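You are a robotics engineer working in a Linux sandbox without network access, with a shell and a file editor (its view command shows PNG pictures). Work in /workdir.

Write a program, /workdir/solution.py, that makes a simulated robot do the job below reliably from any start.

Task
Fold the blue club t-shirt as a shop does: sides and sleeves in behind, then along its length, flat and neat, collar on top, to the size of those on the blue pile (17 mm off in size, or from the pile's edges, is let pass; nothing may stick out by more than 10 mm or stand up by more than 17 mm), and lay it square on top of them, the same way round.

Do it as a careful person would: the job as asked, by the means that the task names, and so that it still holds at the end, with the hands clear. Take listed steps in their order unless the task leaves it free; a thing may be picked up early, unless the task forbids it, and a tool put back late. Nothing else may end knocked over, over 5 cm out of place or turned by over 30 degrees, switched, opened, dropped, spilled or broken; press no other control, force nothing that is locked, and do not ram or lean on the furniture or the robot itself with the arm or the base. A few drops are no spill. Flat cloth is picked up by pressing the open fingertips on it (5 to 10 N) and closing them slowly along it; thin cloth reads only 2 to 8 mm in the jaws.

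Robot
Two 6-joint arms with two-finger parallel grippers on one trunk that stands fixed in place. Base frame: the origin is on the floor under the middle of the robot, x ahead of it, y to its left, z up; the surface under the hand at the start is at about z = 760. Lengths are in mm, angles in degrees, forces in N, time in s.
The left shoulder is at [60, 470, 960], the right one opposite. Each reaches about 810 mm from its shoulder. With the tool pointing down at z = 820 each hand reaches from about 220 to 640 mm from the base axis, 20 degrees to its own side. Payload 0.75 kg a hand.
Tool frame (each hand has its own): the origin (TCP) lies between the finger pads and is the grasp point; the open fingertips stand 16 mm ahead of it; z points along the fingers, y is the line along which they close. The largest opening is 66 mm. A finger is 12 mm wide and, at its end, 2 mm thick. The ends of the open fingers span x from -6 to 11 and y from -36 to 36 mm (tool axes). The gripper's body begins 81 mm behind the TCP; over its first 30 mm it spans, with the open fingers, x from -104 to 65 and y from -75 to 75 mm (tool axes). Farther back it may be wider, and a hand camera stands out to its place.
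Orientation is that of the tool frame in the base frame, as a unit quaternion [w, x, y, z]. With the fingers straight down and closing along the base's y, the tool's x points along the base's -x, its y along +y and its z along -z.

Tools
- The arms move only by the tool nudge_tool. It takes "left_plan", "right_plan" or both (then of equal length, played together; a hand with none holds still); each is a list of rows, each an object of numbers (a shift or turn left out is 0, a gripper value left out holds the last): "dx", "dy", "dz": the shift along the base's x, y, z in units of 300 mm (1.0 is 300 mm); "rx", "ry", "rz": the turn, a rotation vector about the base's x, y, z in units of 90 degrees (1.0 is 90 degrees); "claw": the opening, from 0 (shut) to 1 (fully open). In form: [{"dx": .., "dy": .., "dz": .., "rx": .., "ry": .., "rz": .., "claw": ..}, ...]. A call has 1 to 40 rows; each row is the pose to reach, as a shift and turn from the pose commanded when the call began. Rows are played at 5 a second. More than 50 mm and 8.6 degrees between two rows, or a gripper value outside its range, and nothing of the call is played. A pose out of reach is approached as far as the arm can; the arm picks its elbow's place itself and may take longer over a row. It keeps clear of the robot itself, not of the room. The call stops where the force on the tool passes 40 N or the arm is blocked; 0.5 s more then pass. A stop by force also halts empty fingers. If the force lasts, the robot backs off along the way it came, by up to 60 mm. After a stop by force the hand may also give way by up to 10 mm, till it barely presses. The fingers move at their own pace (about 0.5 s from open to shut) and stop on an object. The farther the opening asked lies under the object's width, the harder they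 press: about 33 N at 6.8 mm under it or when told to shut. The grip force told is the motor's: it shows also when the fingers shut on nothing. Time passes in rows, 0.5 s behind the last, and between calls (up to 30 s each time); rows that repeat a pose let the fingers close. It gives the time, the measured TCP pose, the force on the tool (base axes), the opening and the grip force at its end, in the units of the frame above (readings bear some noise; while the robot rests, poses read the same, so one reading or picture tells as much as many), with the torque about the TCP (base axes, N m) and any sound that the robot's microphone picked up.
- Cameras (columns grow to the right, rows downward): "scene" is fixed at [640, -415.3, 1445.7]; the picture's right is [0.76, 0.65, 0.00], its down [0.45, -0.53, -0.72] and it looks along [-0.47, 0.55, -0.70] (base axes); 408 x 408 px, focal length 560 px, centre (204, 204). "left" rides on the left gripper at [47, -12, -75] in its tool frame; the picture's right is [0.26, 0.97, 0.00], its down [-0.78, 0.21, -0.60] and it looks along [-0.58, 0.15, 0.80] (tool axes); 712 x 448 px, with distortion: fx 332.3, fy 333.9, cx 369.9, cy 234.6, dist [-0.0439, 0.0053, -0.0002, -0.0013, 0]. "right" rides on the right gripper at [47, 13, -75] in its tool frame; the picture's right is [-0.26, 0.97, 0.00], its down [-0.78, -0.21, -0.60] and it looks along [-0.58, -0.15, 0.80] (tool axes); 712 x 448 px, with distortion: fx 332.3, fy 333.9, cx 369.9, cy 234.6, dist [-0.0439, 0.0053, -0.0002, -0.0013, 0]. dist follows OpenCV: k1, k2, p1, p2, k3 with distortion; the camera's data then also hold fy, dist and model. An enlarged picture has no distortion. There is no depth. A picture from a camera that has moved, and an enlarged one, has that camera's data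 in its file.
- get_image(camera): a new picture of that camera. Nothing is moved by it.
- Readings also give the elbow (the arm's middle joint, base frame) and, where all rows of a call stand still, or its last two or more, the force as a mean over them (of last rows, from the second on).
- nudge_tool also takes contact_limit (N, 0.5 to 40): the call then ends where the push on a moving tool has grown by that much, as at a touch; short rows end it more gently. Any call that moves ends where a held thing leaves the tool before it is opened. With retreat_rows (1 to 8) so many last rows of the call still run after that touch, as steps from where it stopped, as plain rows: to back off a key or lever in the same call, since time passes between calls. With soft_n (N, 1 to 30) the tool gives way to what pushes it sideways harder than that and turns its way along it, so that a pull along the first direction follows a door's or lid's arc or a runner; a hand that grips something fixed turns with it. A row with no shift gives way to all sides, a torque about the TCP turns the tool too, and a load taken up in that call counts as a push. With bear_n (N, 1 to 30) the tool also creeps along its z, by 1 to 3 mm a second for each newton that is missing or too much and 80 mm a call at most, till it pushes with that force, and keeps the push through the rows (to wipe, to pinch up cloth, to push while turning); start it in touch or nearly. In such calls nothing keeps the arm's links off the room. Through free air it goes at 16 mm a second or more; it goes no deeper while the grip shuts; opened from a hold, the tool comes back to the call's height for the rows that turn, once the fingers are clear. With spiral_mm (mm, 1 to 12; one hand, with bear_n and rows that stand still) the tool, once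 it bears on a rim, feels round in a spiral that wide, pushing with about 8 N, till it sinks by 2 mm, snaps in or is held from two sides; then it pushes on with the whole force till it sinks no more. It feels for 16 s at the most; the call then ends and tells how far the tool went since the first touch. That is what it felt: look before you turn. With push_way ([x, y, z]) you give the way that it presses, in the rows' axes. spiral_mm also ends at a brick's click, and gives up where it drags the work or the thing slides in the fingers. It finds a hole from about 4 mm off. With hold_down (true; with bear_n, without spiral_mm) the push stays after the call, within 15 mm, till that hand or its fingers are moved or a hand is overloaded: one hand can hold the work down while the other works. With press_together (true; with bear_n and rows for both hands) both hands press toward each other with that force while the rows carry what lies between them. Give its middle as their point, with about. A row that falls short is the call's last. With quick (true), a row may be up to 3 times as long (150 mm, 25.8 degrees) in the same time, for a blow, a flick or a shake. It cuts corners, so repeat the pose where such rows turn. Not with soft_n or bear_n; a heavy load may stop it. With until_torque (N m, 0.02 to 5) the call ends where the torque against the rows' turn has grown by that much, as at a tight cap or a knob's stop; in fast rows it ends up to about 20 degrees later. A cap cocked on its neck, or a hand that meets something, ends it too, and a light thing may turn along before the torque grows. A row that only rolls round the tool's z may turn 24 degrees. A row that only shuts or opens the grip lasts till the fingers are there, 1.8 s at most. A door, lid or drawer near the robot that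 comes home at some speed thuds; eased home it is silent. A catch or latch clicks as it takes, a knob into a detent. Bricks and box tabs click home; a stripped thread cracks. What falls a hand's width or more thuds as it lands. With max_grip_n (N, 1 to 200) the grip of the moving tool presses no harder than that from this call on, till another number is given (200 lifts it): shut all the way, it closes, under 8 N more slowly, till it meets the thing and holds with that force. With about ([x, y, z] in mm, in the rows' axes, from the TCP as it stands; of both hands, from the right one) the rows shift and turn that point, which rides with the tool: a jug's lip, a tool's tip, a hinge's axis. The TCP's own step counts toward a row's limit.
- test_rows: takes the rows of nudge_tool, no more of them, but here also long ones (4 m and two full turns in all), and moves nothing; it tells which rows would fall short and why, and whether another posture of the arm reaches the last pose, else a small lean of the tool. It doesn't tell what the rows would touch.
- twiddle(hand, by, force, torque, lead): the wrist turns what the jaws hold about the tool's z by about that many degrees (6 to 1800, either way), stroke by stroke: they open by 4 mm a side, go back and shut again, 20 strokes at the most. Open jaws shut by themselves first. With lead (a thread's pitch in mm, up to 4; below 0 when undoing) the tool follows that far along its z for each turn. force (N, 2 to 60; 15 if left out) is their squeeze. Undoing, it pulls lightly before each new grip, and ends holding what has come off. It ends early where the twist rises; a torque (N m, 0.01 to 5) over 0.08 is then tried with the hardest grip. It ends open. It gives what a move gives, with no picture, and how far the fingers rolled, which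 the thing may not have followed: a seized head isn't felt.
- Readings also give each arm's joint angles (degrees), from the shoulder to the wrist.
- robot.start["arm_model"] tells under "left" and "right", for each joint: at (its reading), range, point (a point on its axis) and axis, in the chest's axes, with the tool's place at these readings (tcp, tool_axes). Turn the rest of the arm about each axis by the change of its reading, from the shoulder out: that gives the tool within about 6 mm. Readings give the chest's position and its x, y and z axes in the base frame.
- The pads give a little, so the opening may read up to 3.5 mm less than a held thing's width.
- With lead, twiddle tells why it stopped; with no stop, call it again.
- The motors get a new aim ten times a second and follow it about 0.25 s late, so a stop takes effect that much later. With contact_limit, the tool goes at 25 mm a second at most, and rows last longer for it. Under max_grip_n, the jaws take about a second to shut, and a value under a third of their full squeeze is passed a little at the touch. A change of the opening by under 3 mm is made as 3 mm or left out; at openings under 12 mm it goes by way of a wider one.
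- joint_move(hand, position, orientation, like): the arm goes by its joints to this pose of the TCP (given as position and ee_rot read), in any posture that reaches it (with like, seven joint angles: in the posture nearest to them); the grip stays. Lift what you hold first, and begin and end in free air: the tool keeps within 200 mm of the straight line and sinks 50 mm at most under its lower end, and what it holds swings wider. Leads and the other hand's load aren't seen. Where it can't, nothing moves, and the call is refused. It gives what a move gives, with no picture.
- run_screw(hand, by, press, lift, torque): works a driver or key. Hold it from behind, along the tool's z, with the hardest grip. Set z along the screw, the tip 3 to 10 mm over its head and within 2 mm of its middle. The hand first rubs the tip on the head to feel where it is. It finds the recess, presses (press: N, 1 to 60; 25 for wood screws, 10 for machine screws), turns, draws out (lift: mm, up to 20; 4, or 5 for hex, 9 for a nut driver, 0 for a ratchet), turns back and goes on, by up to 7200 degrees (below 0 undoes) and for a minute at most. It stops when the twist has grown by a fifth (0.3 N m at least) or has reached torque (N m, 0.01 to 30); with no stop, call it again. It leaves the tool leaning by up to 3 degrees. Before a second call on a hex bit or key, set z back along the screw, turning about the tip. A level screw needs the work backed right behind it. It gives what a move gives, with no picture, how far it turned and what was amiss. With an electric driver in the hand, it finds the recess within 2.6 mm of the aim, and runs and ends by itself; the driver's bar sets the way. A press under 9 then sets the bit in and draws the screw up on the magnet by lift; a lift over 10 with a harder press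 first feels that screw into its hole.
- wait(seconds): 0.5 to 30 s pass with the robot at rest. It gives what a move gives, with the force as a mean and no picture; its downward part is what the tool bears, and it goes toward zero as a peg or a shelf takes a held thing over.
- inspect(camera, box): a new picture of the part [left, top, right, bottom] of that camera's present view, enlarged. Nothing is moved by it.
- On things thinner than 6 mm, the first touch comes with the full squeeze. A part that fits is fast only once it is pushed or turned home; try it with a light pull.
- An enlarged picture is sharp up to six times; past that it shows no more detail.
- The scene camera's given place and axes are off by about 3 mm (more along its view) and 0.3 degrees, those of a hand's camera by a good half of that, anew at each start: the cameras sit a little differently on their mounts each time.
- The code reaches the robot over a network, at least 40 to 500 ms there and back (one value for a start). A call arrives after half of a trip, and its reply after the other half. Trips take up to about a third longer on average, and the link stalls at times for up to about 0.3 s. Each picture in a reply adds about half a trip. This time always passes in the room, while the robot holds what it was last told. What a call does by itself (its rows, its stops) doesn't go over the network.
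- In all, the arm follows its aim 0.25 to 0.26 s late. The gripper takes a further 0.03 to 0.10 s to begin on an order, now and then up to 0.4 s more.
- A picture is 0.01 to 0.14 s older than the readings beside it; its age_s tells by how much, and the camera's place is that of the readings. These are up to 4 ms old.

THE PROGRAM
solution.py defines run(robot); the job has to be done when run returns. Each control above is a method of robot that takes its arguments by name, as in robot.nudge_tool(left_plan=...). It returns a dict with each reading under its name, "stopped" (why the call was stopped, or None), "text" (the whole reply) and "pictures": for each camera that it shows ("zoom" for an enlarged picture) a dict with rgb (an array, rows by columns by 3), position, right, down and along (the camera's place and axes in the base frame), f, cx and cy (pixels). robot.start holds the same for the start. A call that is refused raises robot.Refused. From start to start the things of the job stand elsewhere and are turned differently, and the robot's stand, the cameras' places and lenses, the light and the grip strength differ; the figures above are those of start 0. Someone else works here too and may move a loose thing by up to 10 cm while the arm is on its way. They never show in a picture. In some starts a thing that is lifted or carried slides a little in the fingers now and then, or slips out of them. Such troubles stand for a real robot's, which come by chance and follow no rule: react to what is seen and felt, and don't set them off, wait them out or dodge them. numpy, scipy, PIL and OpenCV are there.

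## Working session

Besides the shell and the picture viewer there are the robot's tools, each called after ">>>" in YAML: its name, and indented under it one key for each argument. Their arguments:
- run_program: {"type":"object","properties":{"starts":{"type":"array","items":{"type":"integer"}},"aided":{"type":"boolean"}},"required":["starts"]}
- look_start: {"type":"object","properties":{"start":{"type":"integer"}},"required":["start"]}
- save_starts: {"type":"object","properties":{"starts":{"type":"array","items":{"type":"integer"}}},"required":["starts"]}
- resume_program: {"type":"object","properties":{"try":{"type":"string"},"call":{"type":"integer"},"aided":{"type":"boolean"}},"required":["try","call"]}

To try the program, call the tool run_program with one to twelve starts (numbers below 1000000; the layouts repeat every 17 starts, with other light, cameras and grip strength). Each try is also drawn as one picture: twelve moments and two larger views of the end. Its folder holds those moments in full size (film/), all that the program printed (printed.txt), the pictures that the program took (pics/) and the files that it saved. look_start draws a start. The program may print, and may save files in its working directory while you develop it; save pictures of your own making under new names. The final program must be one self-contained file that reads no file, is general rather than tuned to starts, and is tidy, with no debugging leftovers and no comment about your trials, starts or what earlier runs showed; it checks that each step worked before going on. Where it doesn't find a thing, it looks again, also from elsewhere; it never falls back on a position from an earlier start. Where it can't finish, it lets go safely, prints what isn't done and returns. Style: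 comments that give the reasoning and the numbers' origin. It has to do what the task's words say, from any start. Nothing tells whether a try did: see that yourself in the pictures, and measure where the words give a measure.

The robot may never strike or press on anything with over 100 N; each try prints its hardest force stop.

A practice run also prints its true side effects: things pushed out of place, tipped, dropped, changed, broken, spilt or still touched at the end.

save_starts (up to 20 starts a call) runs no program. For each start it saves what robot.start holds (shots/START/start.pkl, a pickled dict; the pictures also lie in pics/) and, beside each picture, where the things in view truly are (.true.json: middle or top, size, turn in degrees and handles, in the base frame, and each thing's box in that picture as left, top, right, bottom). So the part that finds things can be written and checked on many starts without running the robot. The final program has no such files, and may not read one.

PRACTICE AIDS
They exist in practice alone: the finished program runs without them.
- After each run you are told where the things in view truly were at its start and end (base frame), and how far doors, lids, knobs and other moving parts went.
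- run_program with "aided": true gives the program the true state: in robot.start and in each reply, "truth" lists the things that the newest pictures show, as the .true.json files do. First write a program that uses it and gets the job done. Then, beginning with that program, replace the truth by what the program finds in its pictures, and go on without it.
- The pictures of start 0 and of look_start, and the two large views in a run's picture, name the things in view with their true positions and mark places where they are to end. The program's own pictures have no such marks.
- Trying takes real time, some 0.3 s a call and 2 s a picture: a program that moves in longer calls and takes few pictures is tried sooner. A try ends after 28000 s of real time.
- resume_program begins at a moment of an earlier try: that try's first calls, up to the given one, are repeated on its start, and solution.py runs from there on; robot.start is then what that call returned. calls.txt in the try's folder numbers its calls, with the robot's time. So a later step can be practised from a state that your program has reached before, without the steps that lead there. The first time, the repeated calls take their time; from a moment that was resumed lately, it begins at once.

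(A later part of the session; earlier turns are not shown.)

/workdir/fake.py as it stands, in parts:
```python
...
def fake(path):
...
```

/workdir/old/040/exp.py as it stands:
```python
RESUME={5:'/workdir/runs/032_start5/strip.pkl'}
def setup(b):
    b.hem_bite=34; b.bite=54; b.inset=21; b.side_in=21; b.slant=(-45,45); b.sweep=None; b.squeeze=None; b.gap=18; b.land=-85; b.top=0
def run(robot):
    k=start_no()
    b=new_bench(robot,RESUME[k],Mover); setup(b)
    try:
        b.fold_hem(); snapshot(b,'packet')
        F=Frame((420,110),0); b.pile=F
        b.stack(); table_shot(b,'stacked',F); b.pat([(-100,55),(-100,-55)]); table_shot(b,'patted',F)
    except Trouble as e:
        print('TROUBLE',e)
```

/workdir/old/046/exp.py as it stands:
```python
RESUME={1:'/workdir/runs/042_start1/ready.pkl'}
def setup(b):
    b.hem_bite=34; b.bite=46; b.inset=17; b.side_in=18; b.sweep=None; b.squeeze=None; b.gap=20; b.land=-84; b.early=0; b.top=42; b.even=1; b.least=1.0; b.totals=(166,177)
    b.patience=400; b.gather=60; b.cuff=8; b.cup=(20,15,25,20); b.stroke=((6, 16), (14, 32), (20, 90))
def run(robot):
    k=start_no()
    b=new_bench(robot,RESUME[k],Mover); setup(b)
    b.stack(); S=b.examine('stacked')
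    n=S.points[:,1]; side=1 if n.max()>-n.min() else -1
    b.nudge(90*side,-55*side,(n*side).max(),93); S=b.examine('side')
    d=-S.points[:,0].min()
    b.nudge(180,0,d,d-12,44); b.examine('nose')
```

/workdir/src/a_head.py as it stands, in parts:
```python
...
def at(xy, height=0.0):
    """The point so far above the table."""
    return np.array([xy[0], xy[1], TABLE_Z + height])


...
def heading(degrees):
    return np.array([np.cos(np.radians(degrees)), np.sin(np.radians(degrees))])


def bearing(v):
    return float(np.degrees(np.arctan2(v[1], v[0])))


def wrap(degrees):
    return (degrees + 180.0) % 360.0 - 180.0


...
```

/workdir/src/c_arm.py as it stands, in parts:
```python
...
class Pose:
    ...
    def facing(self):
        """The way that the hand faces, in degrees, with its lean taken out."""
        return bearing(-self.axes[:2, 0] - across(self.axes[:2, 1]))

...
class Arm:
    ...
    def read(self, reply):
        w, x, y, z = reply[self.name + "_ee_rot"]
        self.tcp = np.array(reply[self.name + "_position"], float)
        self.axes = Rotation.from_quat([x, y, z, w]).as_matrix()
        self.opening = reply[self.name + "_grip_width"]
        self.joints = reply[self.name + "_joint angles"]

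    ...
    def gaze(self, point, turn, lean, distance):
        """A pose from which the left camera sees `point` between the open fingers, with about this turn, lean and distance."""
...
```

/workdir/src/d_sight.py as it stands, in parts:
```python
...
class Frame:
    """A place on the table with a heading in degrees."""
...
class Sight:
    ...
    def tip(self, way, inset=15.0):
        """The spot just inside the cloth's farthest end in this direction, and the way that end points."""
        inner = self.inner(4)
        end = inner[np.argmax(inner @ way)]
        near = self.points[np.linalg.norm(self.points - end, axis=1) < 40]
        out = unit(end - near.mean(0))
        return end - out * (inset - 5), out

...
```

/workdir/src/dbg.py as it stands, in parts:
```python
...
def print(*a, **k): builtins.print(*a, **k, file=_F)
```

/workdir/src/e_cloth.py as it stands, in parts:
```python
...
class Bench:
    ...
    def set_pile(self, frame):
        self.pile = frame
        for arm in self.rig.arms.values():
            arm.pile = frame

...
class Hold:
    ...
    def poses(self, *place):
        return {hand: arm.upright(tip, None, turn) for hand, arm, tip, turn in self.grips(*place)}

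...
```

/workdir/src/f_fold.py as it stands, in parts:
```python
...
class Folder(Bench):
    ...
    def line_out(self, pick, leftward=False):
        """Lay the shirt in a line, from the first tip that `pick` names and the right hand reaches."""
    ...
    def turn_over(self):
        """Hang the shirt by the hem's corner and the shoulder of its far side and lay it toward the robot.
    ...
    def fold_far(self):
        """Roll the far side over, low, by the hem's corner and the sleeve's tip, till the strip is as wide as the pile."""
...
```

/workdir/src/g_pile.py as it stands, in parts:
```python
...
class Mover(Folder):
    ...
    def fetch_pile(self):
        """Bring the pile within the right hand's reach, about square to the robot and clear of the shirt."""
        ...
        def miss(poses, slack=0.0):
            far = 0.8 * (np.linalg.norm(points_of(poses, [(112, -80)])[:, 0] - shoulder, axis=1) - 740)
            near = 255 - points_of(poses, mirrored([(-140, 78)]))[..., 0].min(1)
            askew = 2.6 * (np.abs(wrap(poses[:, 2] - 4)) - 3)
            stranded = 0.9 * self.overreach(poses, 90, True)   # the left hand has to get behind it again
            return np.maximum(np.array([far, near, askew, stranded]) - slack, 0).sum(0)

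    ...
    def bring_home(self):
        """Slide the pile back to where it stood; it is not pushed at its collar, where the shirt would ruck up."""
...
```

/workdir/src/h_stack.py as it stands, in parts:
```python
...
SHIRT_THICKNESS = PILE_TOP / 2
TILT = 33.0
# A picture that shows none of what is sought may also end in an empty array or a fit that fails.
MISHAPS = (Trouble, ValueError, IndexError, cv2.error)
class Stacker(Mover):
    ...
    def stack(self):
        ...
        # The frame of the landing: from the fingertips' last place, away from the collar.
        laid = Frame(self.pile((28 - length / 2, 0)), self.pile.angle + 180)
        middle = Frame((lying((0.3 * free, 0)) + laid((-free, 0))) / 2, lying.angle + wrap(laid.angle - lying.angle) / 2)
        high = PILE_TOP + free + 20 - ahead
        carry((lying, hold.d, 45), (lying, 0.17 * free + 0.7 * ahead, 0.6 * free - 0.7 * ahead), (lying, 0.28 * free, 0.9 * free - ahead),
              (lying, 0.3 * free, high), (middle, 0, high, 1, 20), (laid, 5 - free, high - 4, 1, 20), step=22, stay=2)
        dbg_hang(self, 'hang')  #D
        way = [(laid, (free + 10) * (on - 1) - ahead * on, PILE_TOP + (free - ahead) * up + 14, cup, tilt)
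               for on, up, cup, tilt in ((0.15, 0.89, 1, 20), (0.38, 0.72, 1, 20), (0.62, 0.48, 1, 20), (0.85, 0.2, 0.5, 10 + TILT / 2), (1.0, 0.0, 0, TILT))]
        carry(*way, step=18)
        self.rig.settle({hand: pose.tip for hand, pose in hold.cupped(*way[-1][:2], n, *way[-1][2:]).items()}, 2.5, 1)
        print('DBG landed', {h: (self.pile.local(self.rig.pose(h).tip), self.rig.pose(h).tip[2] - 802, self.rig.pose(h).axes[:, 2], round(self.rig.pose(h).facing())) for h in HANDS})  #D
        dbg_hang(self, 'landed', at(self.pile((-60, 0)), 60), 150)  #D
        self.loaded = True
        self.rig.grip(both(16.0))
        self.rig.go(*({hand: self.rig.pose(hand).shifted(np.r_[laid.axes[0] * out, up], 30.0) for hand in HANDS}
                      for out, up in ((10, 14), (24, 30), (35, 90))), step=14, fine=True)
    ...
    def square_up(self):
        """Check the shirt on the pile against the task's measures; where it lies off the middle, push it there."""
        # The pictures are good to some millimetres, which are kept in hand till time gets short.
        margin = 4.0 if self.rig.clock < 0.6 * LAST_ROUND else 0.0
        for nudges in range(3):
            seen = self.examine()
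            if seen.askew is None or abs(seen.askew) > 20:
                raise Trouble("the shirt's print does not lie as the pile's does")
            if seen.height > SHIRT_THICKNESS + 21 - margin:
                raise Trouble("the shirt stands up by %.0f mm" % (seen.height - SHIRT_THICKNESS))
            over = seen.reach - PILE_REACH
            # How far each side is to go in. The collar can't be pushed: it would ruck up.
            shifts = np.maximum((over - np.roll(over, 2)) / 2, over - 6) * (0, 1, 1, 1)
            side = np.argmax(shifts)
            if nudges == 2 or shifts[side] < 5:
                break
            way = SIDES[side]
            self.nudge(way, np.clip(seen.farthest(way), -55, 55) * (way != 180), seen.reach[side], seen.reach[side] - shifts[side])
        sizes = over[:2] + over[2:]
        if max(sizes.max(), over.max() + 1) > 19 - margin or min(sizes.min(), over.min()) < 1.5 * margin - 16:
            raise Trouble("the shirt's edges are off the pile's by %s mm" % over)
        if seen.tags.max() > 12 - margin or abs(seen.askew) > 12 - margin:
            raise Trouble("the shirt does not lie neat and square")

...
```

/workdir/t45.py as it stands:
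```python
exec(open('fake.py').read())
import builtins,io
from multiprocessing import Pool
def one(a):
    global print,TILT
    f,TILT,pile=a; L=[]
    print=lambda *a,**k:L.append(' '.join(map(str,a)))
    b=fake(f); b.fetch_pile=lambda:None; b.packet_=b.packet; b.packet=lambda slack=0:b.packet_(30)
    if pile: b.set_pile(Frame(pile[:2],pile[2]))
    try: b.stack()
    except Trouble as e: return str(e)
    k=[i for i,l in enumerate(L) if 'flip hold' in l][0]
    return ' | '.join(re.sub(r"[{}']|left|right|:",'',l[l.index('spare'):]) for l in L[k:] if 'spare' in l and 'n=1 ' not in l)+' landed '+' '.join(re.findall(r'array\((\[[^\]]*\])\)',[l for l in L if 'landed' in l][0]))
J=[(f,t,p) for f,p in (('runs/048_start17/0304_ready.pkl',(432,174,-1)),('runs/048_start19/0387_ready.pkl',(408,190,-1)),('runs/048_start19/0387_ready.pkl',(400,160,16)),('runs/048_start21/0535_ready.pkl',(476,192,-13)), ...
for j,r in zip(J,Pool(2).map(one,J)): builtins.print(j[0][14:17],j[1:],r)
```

```bash
cd /workdir && python3 - <<'E'
def sub(path, old, new):
    s=open(path).read(); assert s.count(old)==1,(path,old[:60],s.count(old)); open(path,'w').write(s.replace(old,new))
sub('src/g_pile.py','askew = 2.6 * (np.abs(wrap(poses[:, 2] - 4)) - 3)','askew = 3 * (np.abs(wrap(poses[:, 2] - 2)) - 3)')
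sub('src/h_stack.py','(0.85, 0.2, 0.5, 10 + TILT / 2), (1.0, 0.0, 0, TILT)','(0.85, 0.2, 0.5, 20), (1.0, 0.0, 0.2, 20)')
sub('src/h_stack.py','TILT = 33.0\n','')
sub('src/h_stack.py','seen.height > SHIRT_THICKNESS + 21 - margin','seen.height > SHIRT_THICKNESS + 25 - margin')
E
python3 t45.py | cut -c1-170; cat > t46.py <<'E'
exec(open('fake.py').read())
import builtins
L=[]; print=lambda *a,**k:L.append(' '.join(map(str,a)))
def rep(name):
    builtins.print(name,' | '.join(re.sub(r"[{}']|left|right|:",'',l[l.index('spare'):]) for l in L if 'spare' in l and 'n=1 ' not in l)); L.clear()
for f in ('runs/048_start19/0216_open.pkl','runs/048_start32/0269_turn.pkl','runs/048_start17/0133_open.pkl'):
    b=fake(f); b.turn_over(); rep('turn')
for f in ('runs/048_start19/0262_turn.pkl','runs/048_start32/0317_turn.pkl'):
    b=fake(f); b.fold_far(); rep('far')
for f in ('runs/048_start24/0127_open.pkl','runs/048_start32/0128_open.pkl'):
    b=fake(f); b.line_out(b.loose_tips,True); rep('left')
b=fake('runs/048_start30/0519_ready.pkl'); b.set_pile(Frame((594,359),26)); b.fetch_pile(); rep('fetch'); b.loaded=True; b.bring_home(); rep('home')
for p in ((594,359),(400,160),(470,165),(700,371),(570,100),(380,450)):
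    for turn,lean,dist in ((40,-15,420),(-40,-15,420),(-125,-26,400),(0,-26,400)):
        g=b.rig.arms['left'].gaze(at(p,42),turn,lean,dist); builtins.print(p,turn,g.tip.round(),round(wrap(g.facing()-bearing(np.array(p)-(60,470)))),round(np.degrees(np.arcsin(g.axes[:2,2]@heading(g.facing())))),end=' | ')
    builtins.print()
E
python3 t46.py
```

```text
17/ (20, (432, 174, -1)) spare  0.3,  0.2 gap 26 l f-84 l57 r f-93 l63 | spare  0.0,  0.0 gap 38 l f-93 l31 r f-80 l21 | spare  0.3,  0.3 gap 38 l f-93 l31 r f-81 l22 lan
19/ (20, (408, 190, -1)) spare  0.1,  0.1 gap 17 l f-82 l50 r f-92 l64 | spare  0.2,  0.0 gap 17 l f-91 l22 r f-78 l23 | spare  1.3,  0.3 gap 17 l f-91 l22 r f-79 l24 lan
19/ (20, (400, 160, 16)) spare  0.1,  0.0 gap 17 l f-65 l50 r f-80 l70 | spare  0.0,  0.0 gap 0 l f-76 l22 r f-76 l20 | spare  0.6,  9.3 gap 2 l f-75 l26 r f-76 l20 lande
21/ (20, (476, 192, -13)) spare  0.5,  0.1 gap 16 l f-94 l46 r f-98 l69 | spare  2.8,  0.1 gap 54 l f-103 l29 r f-84 l33 | spare  3.4,  0.2 gap 54 l f-103 l29 r f-85 l35 
30/ (20, (468, 165, -3)) spare  -2.0,  0.0 gap 26 l f-89 l77 r f-96 l68 | spare  0.1,  0.1 gap 87 l f-98 l52 r f-84 l24 | spare  1.2,  0.6 gap 87 l f-98 l52 r f-84 l24 la
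30/ (20, (471, 157, -9)) spare  -2.1,  0.0 gap 26 l f-95 l77 r f-98 l60 | spare  0.6,  0.0 gap 87 l f-105 l54 r f-84 l25 | spare  1.4,  0.0 gap 87 l f-105 l54 r f-84 l25 
turn spare  4.0,  0.2 gap 150 l f-45 l0 r f-11 l0 | spare  18.2,  0.8 gap 150 l f-45 l0 r f-11 l0 | spare  16.2,  1.1 gap 149 l f-45 l0 r f-11 l0 | spare  9.6,  0.5 gap 145 l f-45 l2 r f-11 l1 | spare  0.0,  0.1 gap 146 l f-89 l81 r f-55 l49 | spare  0.2,  0.0 gap 171 l f-89 l0 r f-55 l0 | spare  0.3,  20.4 gap 165 l f-89 l7 r f-55 l0 | spare  0.5,  25.8 gap 176 l f-89 l8 r f-55 l0 | spare  0.7,  0.9 gap 189 l f-59 l4 r f104 l12
turn spare  0.6,  0.1 gap 167 l f-45 l31 r f-51 l19 | spare  2.8,  0.7 gap 167 l f-45 l31 r f-51 l20 | spare  2.9,  0.9 gap 166 l f-45 l31 r f-51 l19 | spare  2.3,  0.3 gap 164 l f-45 l30 r f-50 l19 | spare  0.0,  0.4 gap 181 l f-44 l80 r f-50 l58 | spare  0.0,  0.2 gap 179 l f-44 l0 r f-50 l0 | spare  0.3,  23.4 gap 168 l f-44 l4 r f-50 l0 | spare  0.0,  31.3 gap 170 l f-44 l5 r f-50 l0 | spare  0.1,  0.7 gap 188 l f-59 l12 r f104 l13
turn spare  2.6,  0.5 gap 105 l f-45 l0 r f-10 l16 | spare  18.2,  0.7 gap 105 l f-45 l0 r f-10 l15 | spare  18.1,  0.5 gap 105 l f-45 l0 r f-10 l15 | spare  18.6,  0.0 gap 102 l f-45 l2 r f-10 l15 | spare  0.1,  0.2 gap 119 l f-89 l81 r f-55 l48 | spare  0.0,  0.1 gap 171 l f-89 l0 r f-55 l0 | spare  0.3,  20.4 gap 165 l f-89 l7 r f-55 l0 | spare  0.5,  25.8 gap 175 l f-89 l7 r f-55 l0 | spare  1.1,  1.1 gap 189 l f-59 l6 r f104 l12
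far spare  0.9,  0.3 gap 172 l f-84 l40 r f90 l8 | spare  1.1,  0.5 gap 172 l f-84 l39 r f90 l7 | spare  1.0,  0.4 gap 171 l f-84 l39 r f90 l7 | spare  0.1,  -0.1 gap 170 l f-84 l39 r f90 l7 | spare  0.2,  0.4 gap 84 l f-84 l7 r f90 l0 | spare  1.9,  17.8 gap 84 l f-84 l7 r f90 l0 | spare  0.7,  0.9 gap 113 l f-59 l4 r f104 l12
far spare  1.9,  0.1 gap 235 l f-64 l52 r f80 l32 | spare  3.4,  0.5 gap 235 l f-64 l52 r f80 l32 | spare  3.2,  0.5 gap 235 l f-63 l51 r f80 l31 | spare  0.7,  -0.0 gap 236 l f-63 l51 r f80 l31 | spare  0.3,  0.4 gap 96 l f-63 l15 r f80 l0 | spare  3.5,  26.8 gap 102 l f-63 l15 r f80 l0 | spare  0.1,  0.7 gap 133 l f-59 l12 r f104 l13
left spare  0.2,  3.3 gap 380 l f-15 l1 r f6 l0 | spare  13.8 gap 999 r f6 l0 | spare  14.0 gap 999 r f6 l0 | spare  13.2 gap 999 r f6 l1 | spare  0.5 gap 999 r f4 l27 | spare  0.4 gap 999 r f5 l0 | spare  0.2 gap 999 r f5 l2 | spare  0.6,  0.9 gap 314 l f-60 l4 r f104 l12
left spare  0.2,  0.7 gap 395 l f-15 l1 r f9 l4 | spare  1.0 gap 999 r f9 l4 | spare  0.9 gap 999 r f9 l3 | spare  0.4 gap 999 r f9 l2 | spare  0.2 gap 999 r f5 l42 | spare  0.2 gap 999 r f4 l16 | spare  0.6 gap 999 r f4 l19 | spare  0.1,  0.7 gap 340 l f-59 l12 r f104 l13
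fetch spare  0.7 gap 999 l f-51 l6 | spare  0.3 gap 999 l f26 l28 | spare  0.3 gap 999 l f26 l27 | spare  0.3 gap 999 l f25 l26 | spare  0.1 gap 999 l f13 l7 | spare  1.0 gap 999 l f-2 l8 | spare  0.0 gap 999 l f-2 l4 | spare  2.6 gap 999 l f-57 l10 | spare  14.5 gap 999 l f-92 l19 | spare  31.5 gap 999 l f-92 l19 | spare  30.9 gap 999 l f-93 l19 | spare  28.0 gap 999 l f-92 l19 | spare  26.1 gap 999 l f-92 l19 | spare  25.1 gap 999 l f-92 l19 | spare  26.4 gap 999 l f-92 l19 | spare  1.9 gap 999 l f-76 l10
home spare  0.4 gap 999 l f-92 l7 | spare  0.2 gap 999 l f-92 l7 | spare  0.2 gap 999 l f-91 l7 | spare  0.0 gap 999 l f-92 l19 | spare  2.5 gap 999 l f-92 l19 | spare  10.0 gap 999 l f-92 l20 | spare  9.0 gap 999 l f-92 l20 | spare  5.2 gap 999 l f-57 l10 | spare  0.9 gap 999 l f-2 l19 | spare  0.9 gap 999 l f-2 l12 | spare  1.8 gap 999 l f-2 l10 | spare  0.2 gap 999 l f9 l20 | spare  3.1 gap 999 l f25 l20 | spare  15.9 gap 999 l f25 l20 | spare  1.6 gap 999 l f-51 l6
(594, 359) 40 [ 503.  288. 1066.] 40 -3 | (594, 359) -40 [ 520.  422. 1073.] -40 -7 | (594, 359) -125 [ 581.  374. 1099.] -125 -26 | (594, 359) 0 [ 526.  358. 1030.] 0 -10 | 
(400, 160) 40 [ 324.  144. 1079.] 40 -11 | (400, 160) -40 [ 367.  240. 1108.] -40 -11 | (400, 160) -125 [ 397.  180. 1099.] -125 -26 | (400, 160) 0 [ 346.  185. 1063.] 0 -14 | 
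(470, 165) 40 [ 377.  140. 1073.] 40 -7 | (470, 165) -40 [ 434.  234. 1079.] -40 -11 | (470, 165) -125 [ 465.  184. 1099.] -125 -26 | (470, 165) 0 [ 399.  196. 1059.] 0 -10 | 
(700, 371) 40 [ 536.  346. 1073.] 10 5 | (700, 371) -40 [ 551.  445. 1073.] -25 5 | (700, 371) -125 [ 644.  335. 1031.] -125 -42 | (700, 371) 0 [ 540.  376. 1053.] 0 6 | 
(570, 100) 40 [ 404.  110. 1073.] 25 5 | (570, 100) -40 [ 498.  195. 1031.] -25 1 | (570, 100) -125 [ 519.   99. 1035.] -125 -38 | (570, 100) 0 [ 444.  166. 1064.] 0 2 | 
(380, 450) 40 [ 343.  396. 1113.] 40 -15 | (380, 450) -40 [ 320.  477. 1113.] -40 -15 | (380, 450) -125 [ 365.  464. 1099.] -125 -26 | (380, 450) 0 [ 359.  434. 1069.] 0 -22 | 
```

```bash
cd /workdir && cp -r src old/050 && ./mk.sh && wc -l src/*.py solution.py && cat mk.sh && cat exp.py
```

```text
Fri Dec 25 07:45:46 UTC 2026
    65 src/a_head.py
   241 src/b_view.py
   409 src/c_arm.py
   315 src/d_sight.py
    67 src/dbg.py
   212 src/e_cloth.py
   294 src/f_fold.py
   156 src/g_pile.py
   167 src/h_stack.py
  2018 solution.py
  3944 total
#!/bin/bash
# ./mk.sh [exp]: practice program (library + debugging aids + experiment);  ./mk.sh final: the clean program
cd /workdir
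if [ "$1" = final ]; then cat src/[a-z]_*.py | grep -v '#D$' > solution.py
else cat src/[a-z]_*.py src/dbg.py xlib.py ${1:-exp.py} > solution.py; fi
python3 -c "import ast;ast.parse(open('/workdir/solution.py').read())"; date
LAST_ROUND=560
_late=Stacker.square_up
def square_up(self):
    global LAST_ROUND
    LAST_ROUND=5000
    try: _late(self)
    finally: LAST_ROUND=560
Stacker.square_up=square_up
_run=run
def run(robot):
    _LOG['model']={k:robot.start[k] for k in ('arm_model','chest position')}
    home=Stacker.bring_home
    def bh(self): home(self); self.look(['left']); shirt_report(self,'home')
    Stacker.bring_home=bh
    _run(Spy(robot))
```

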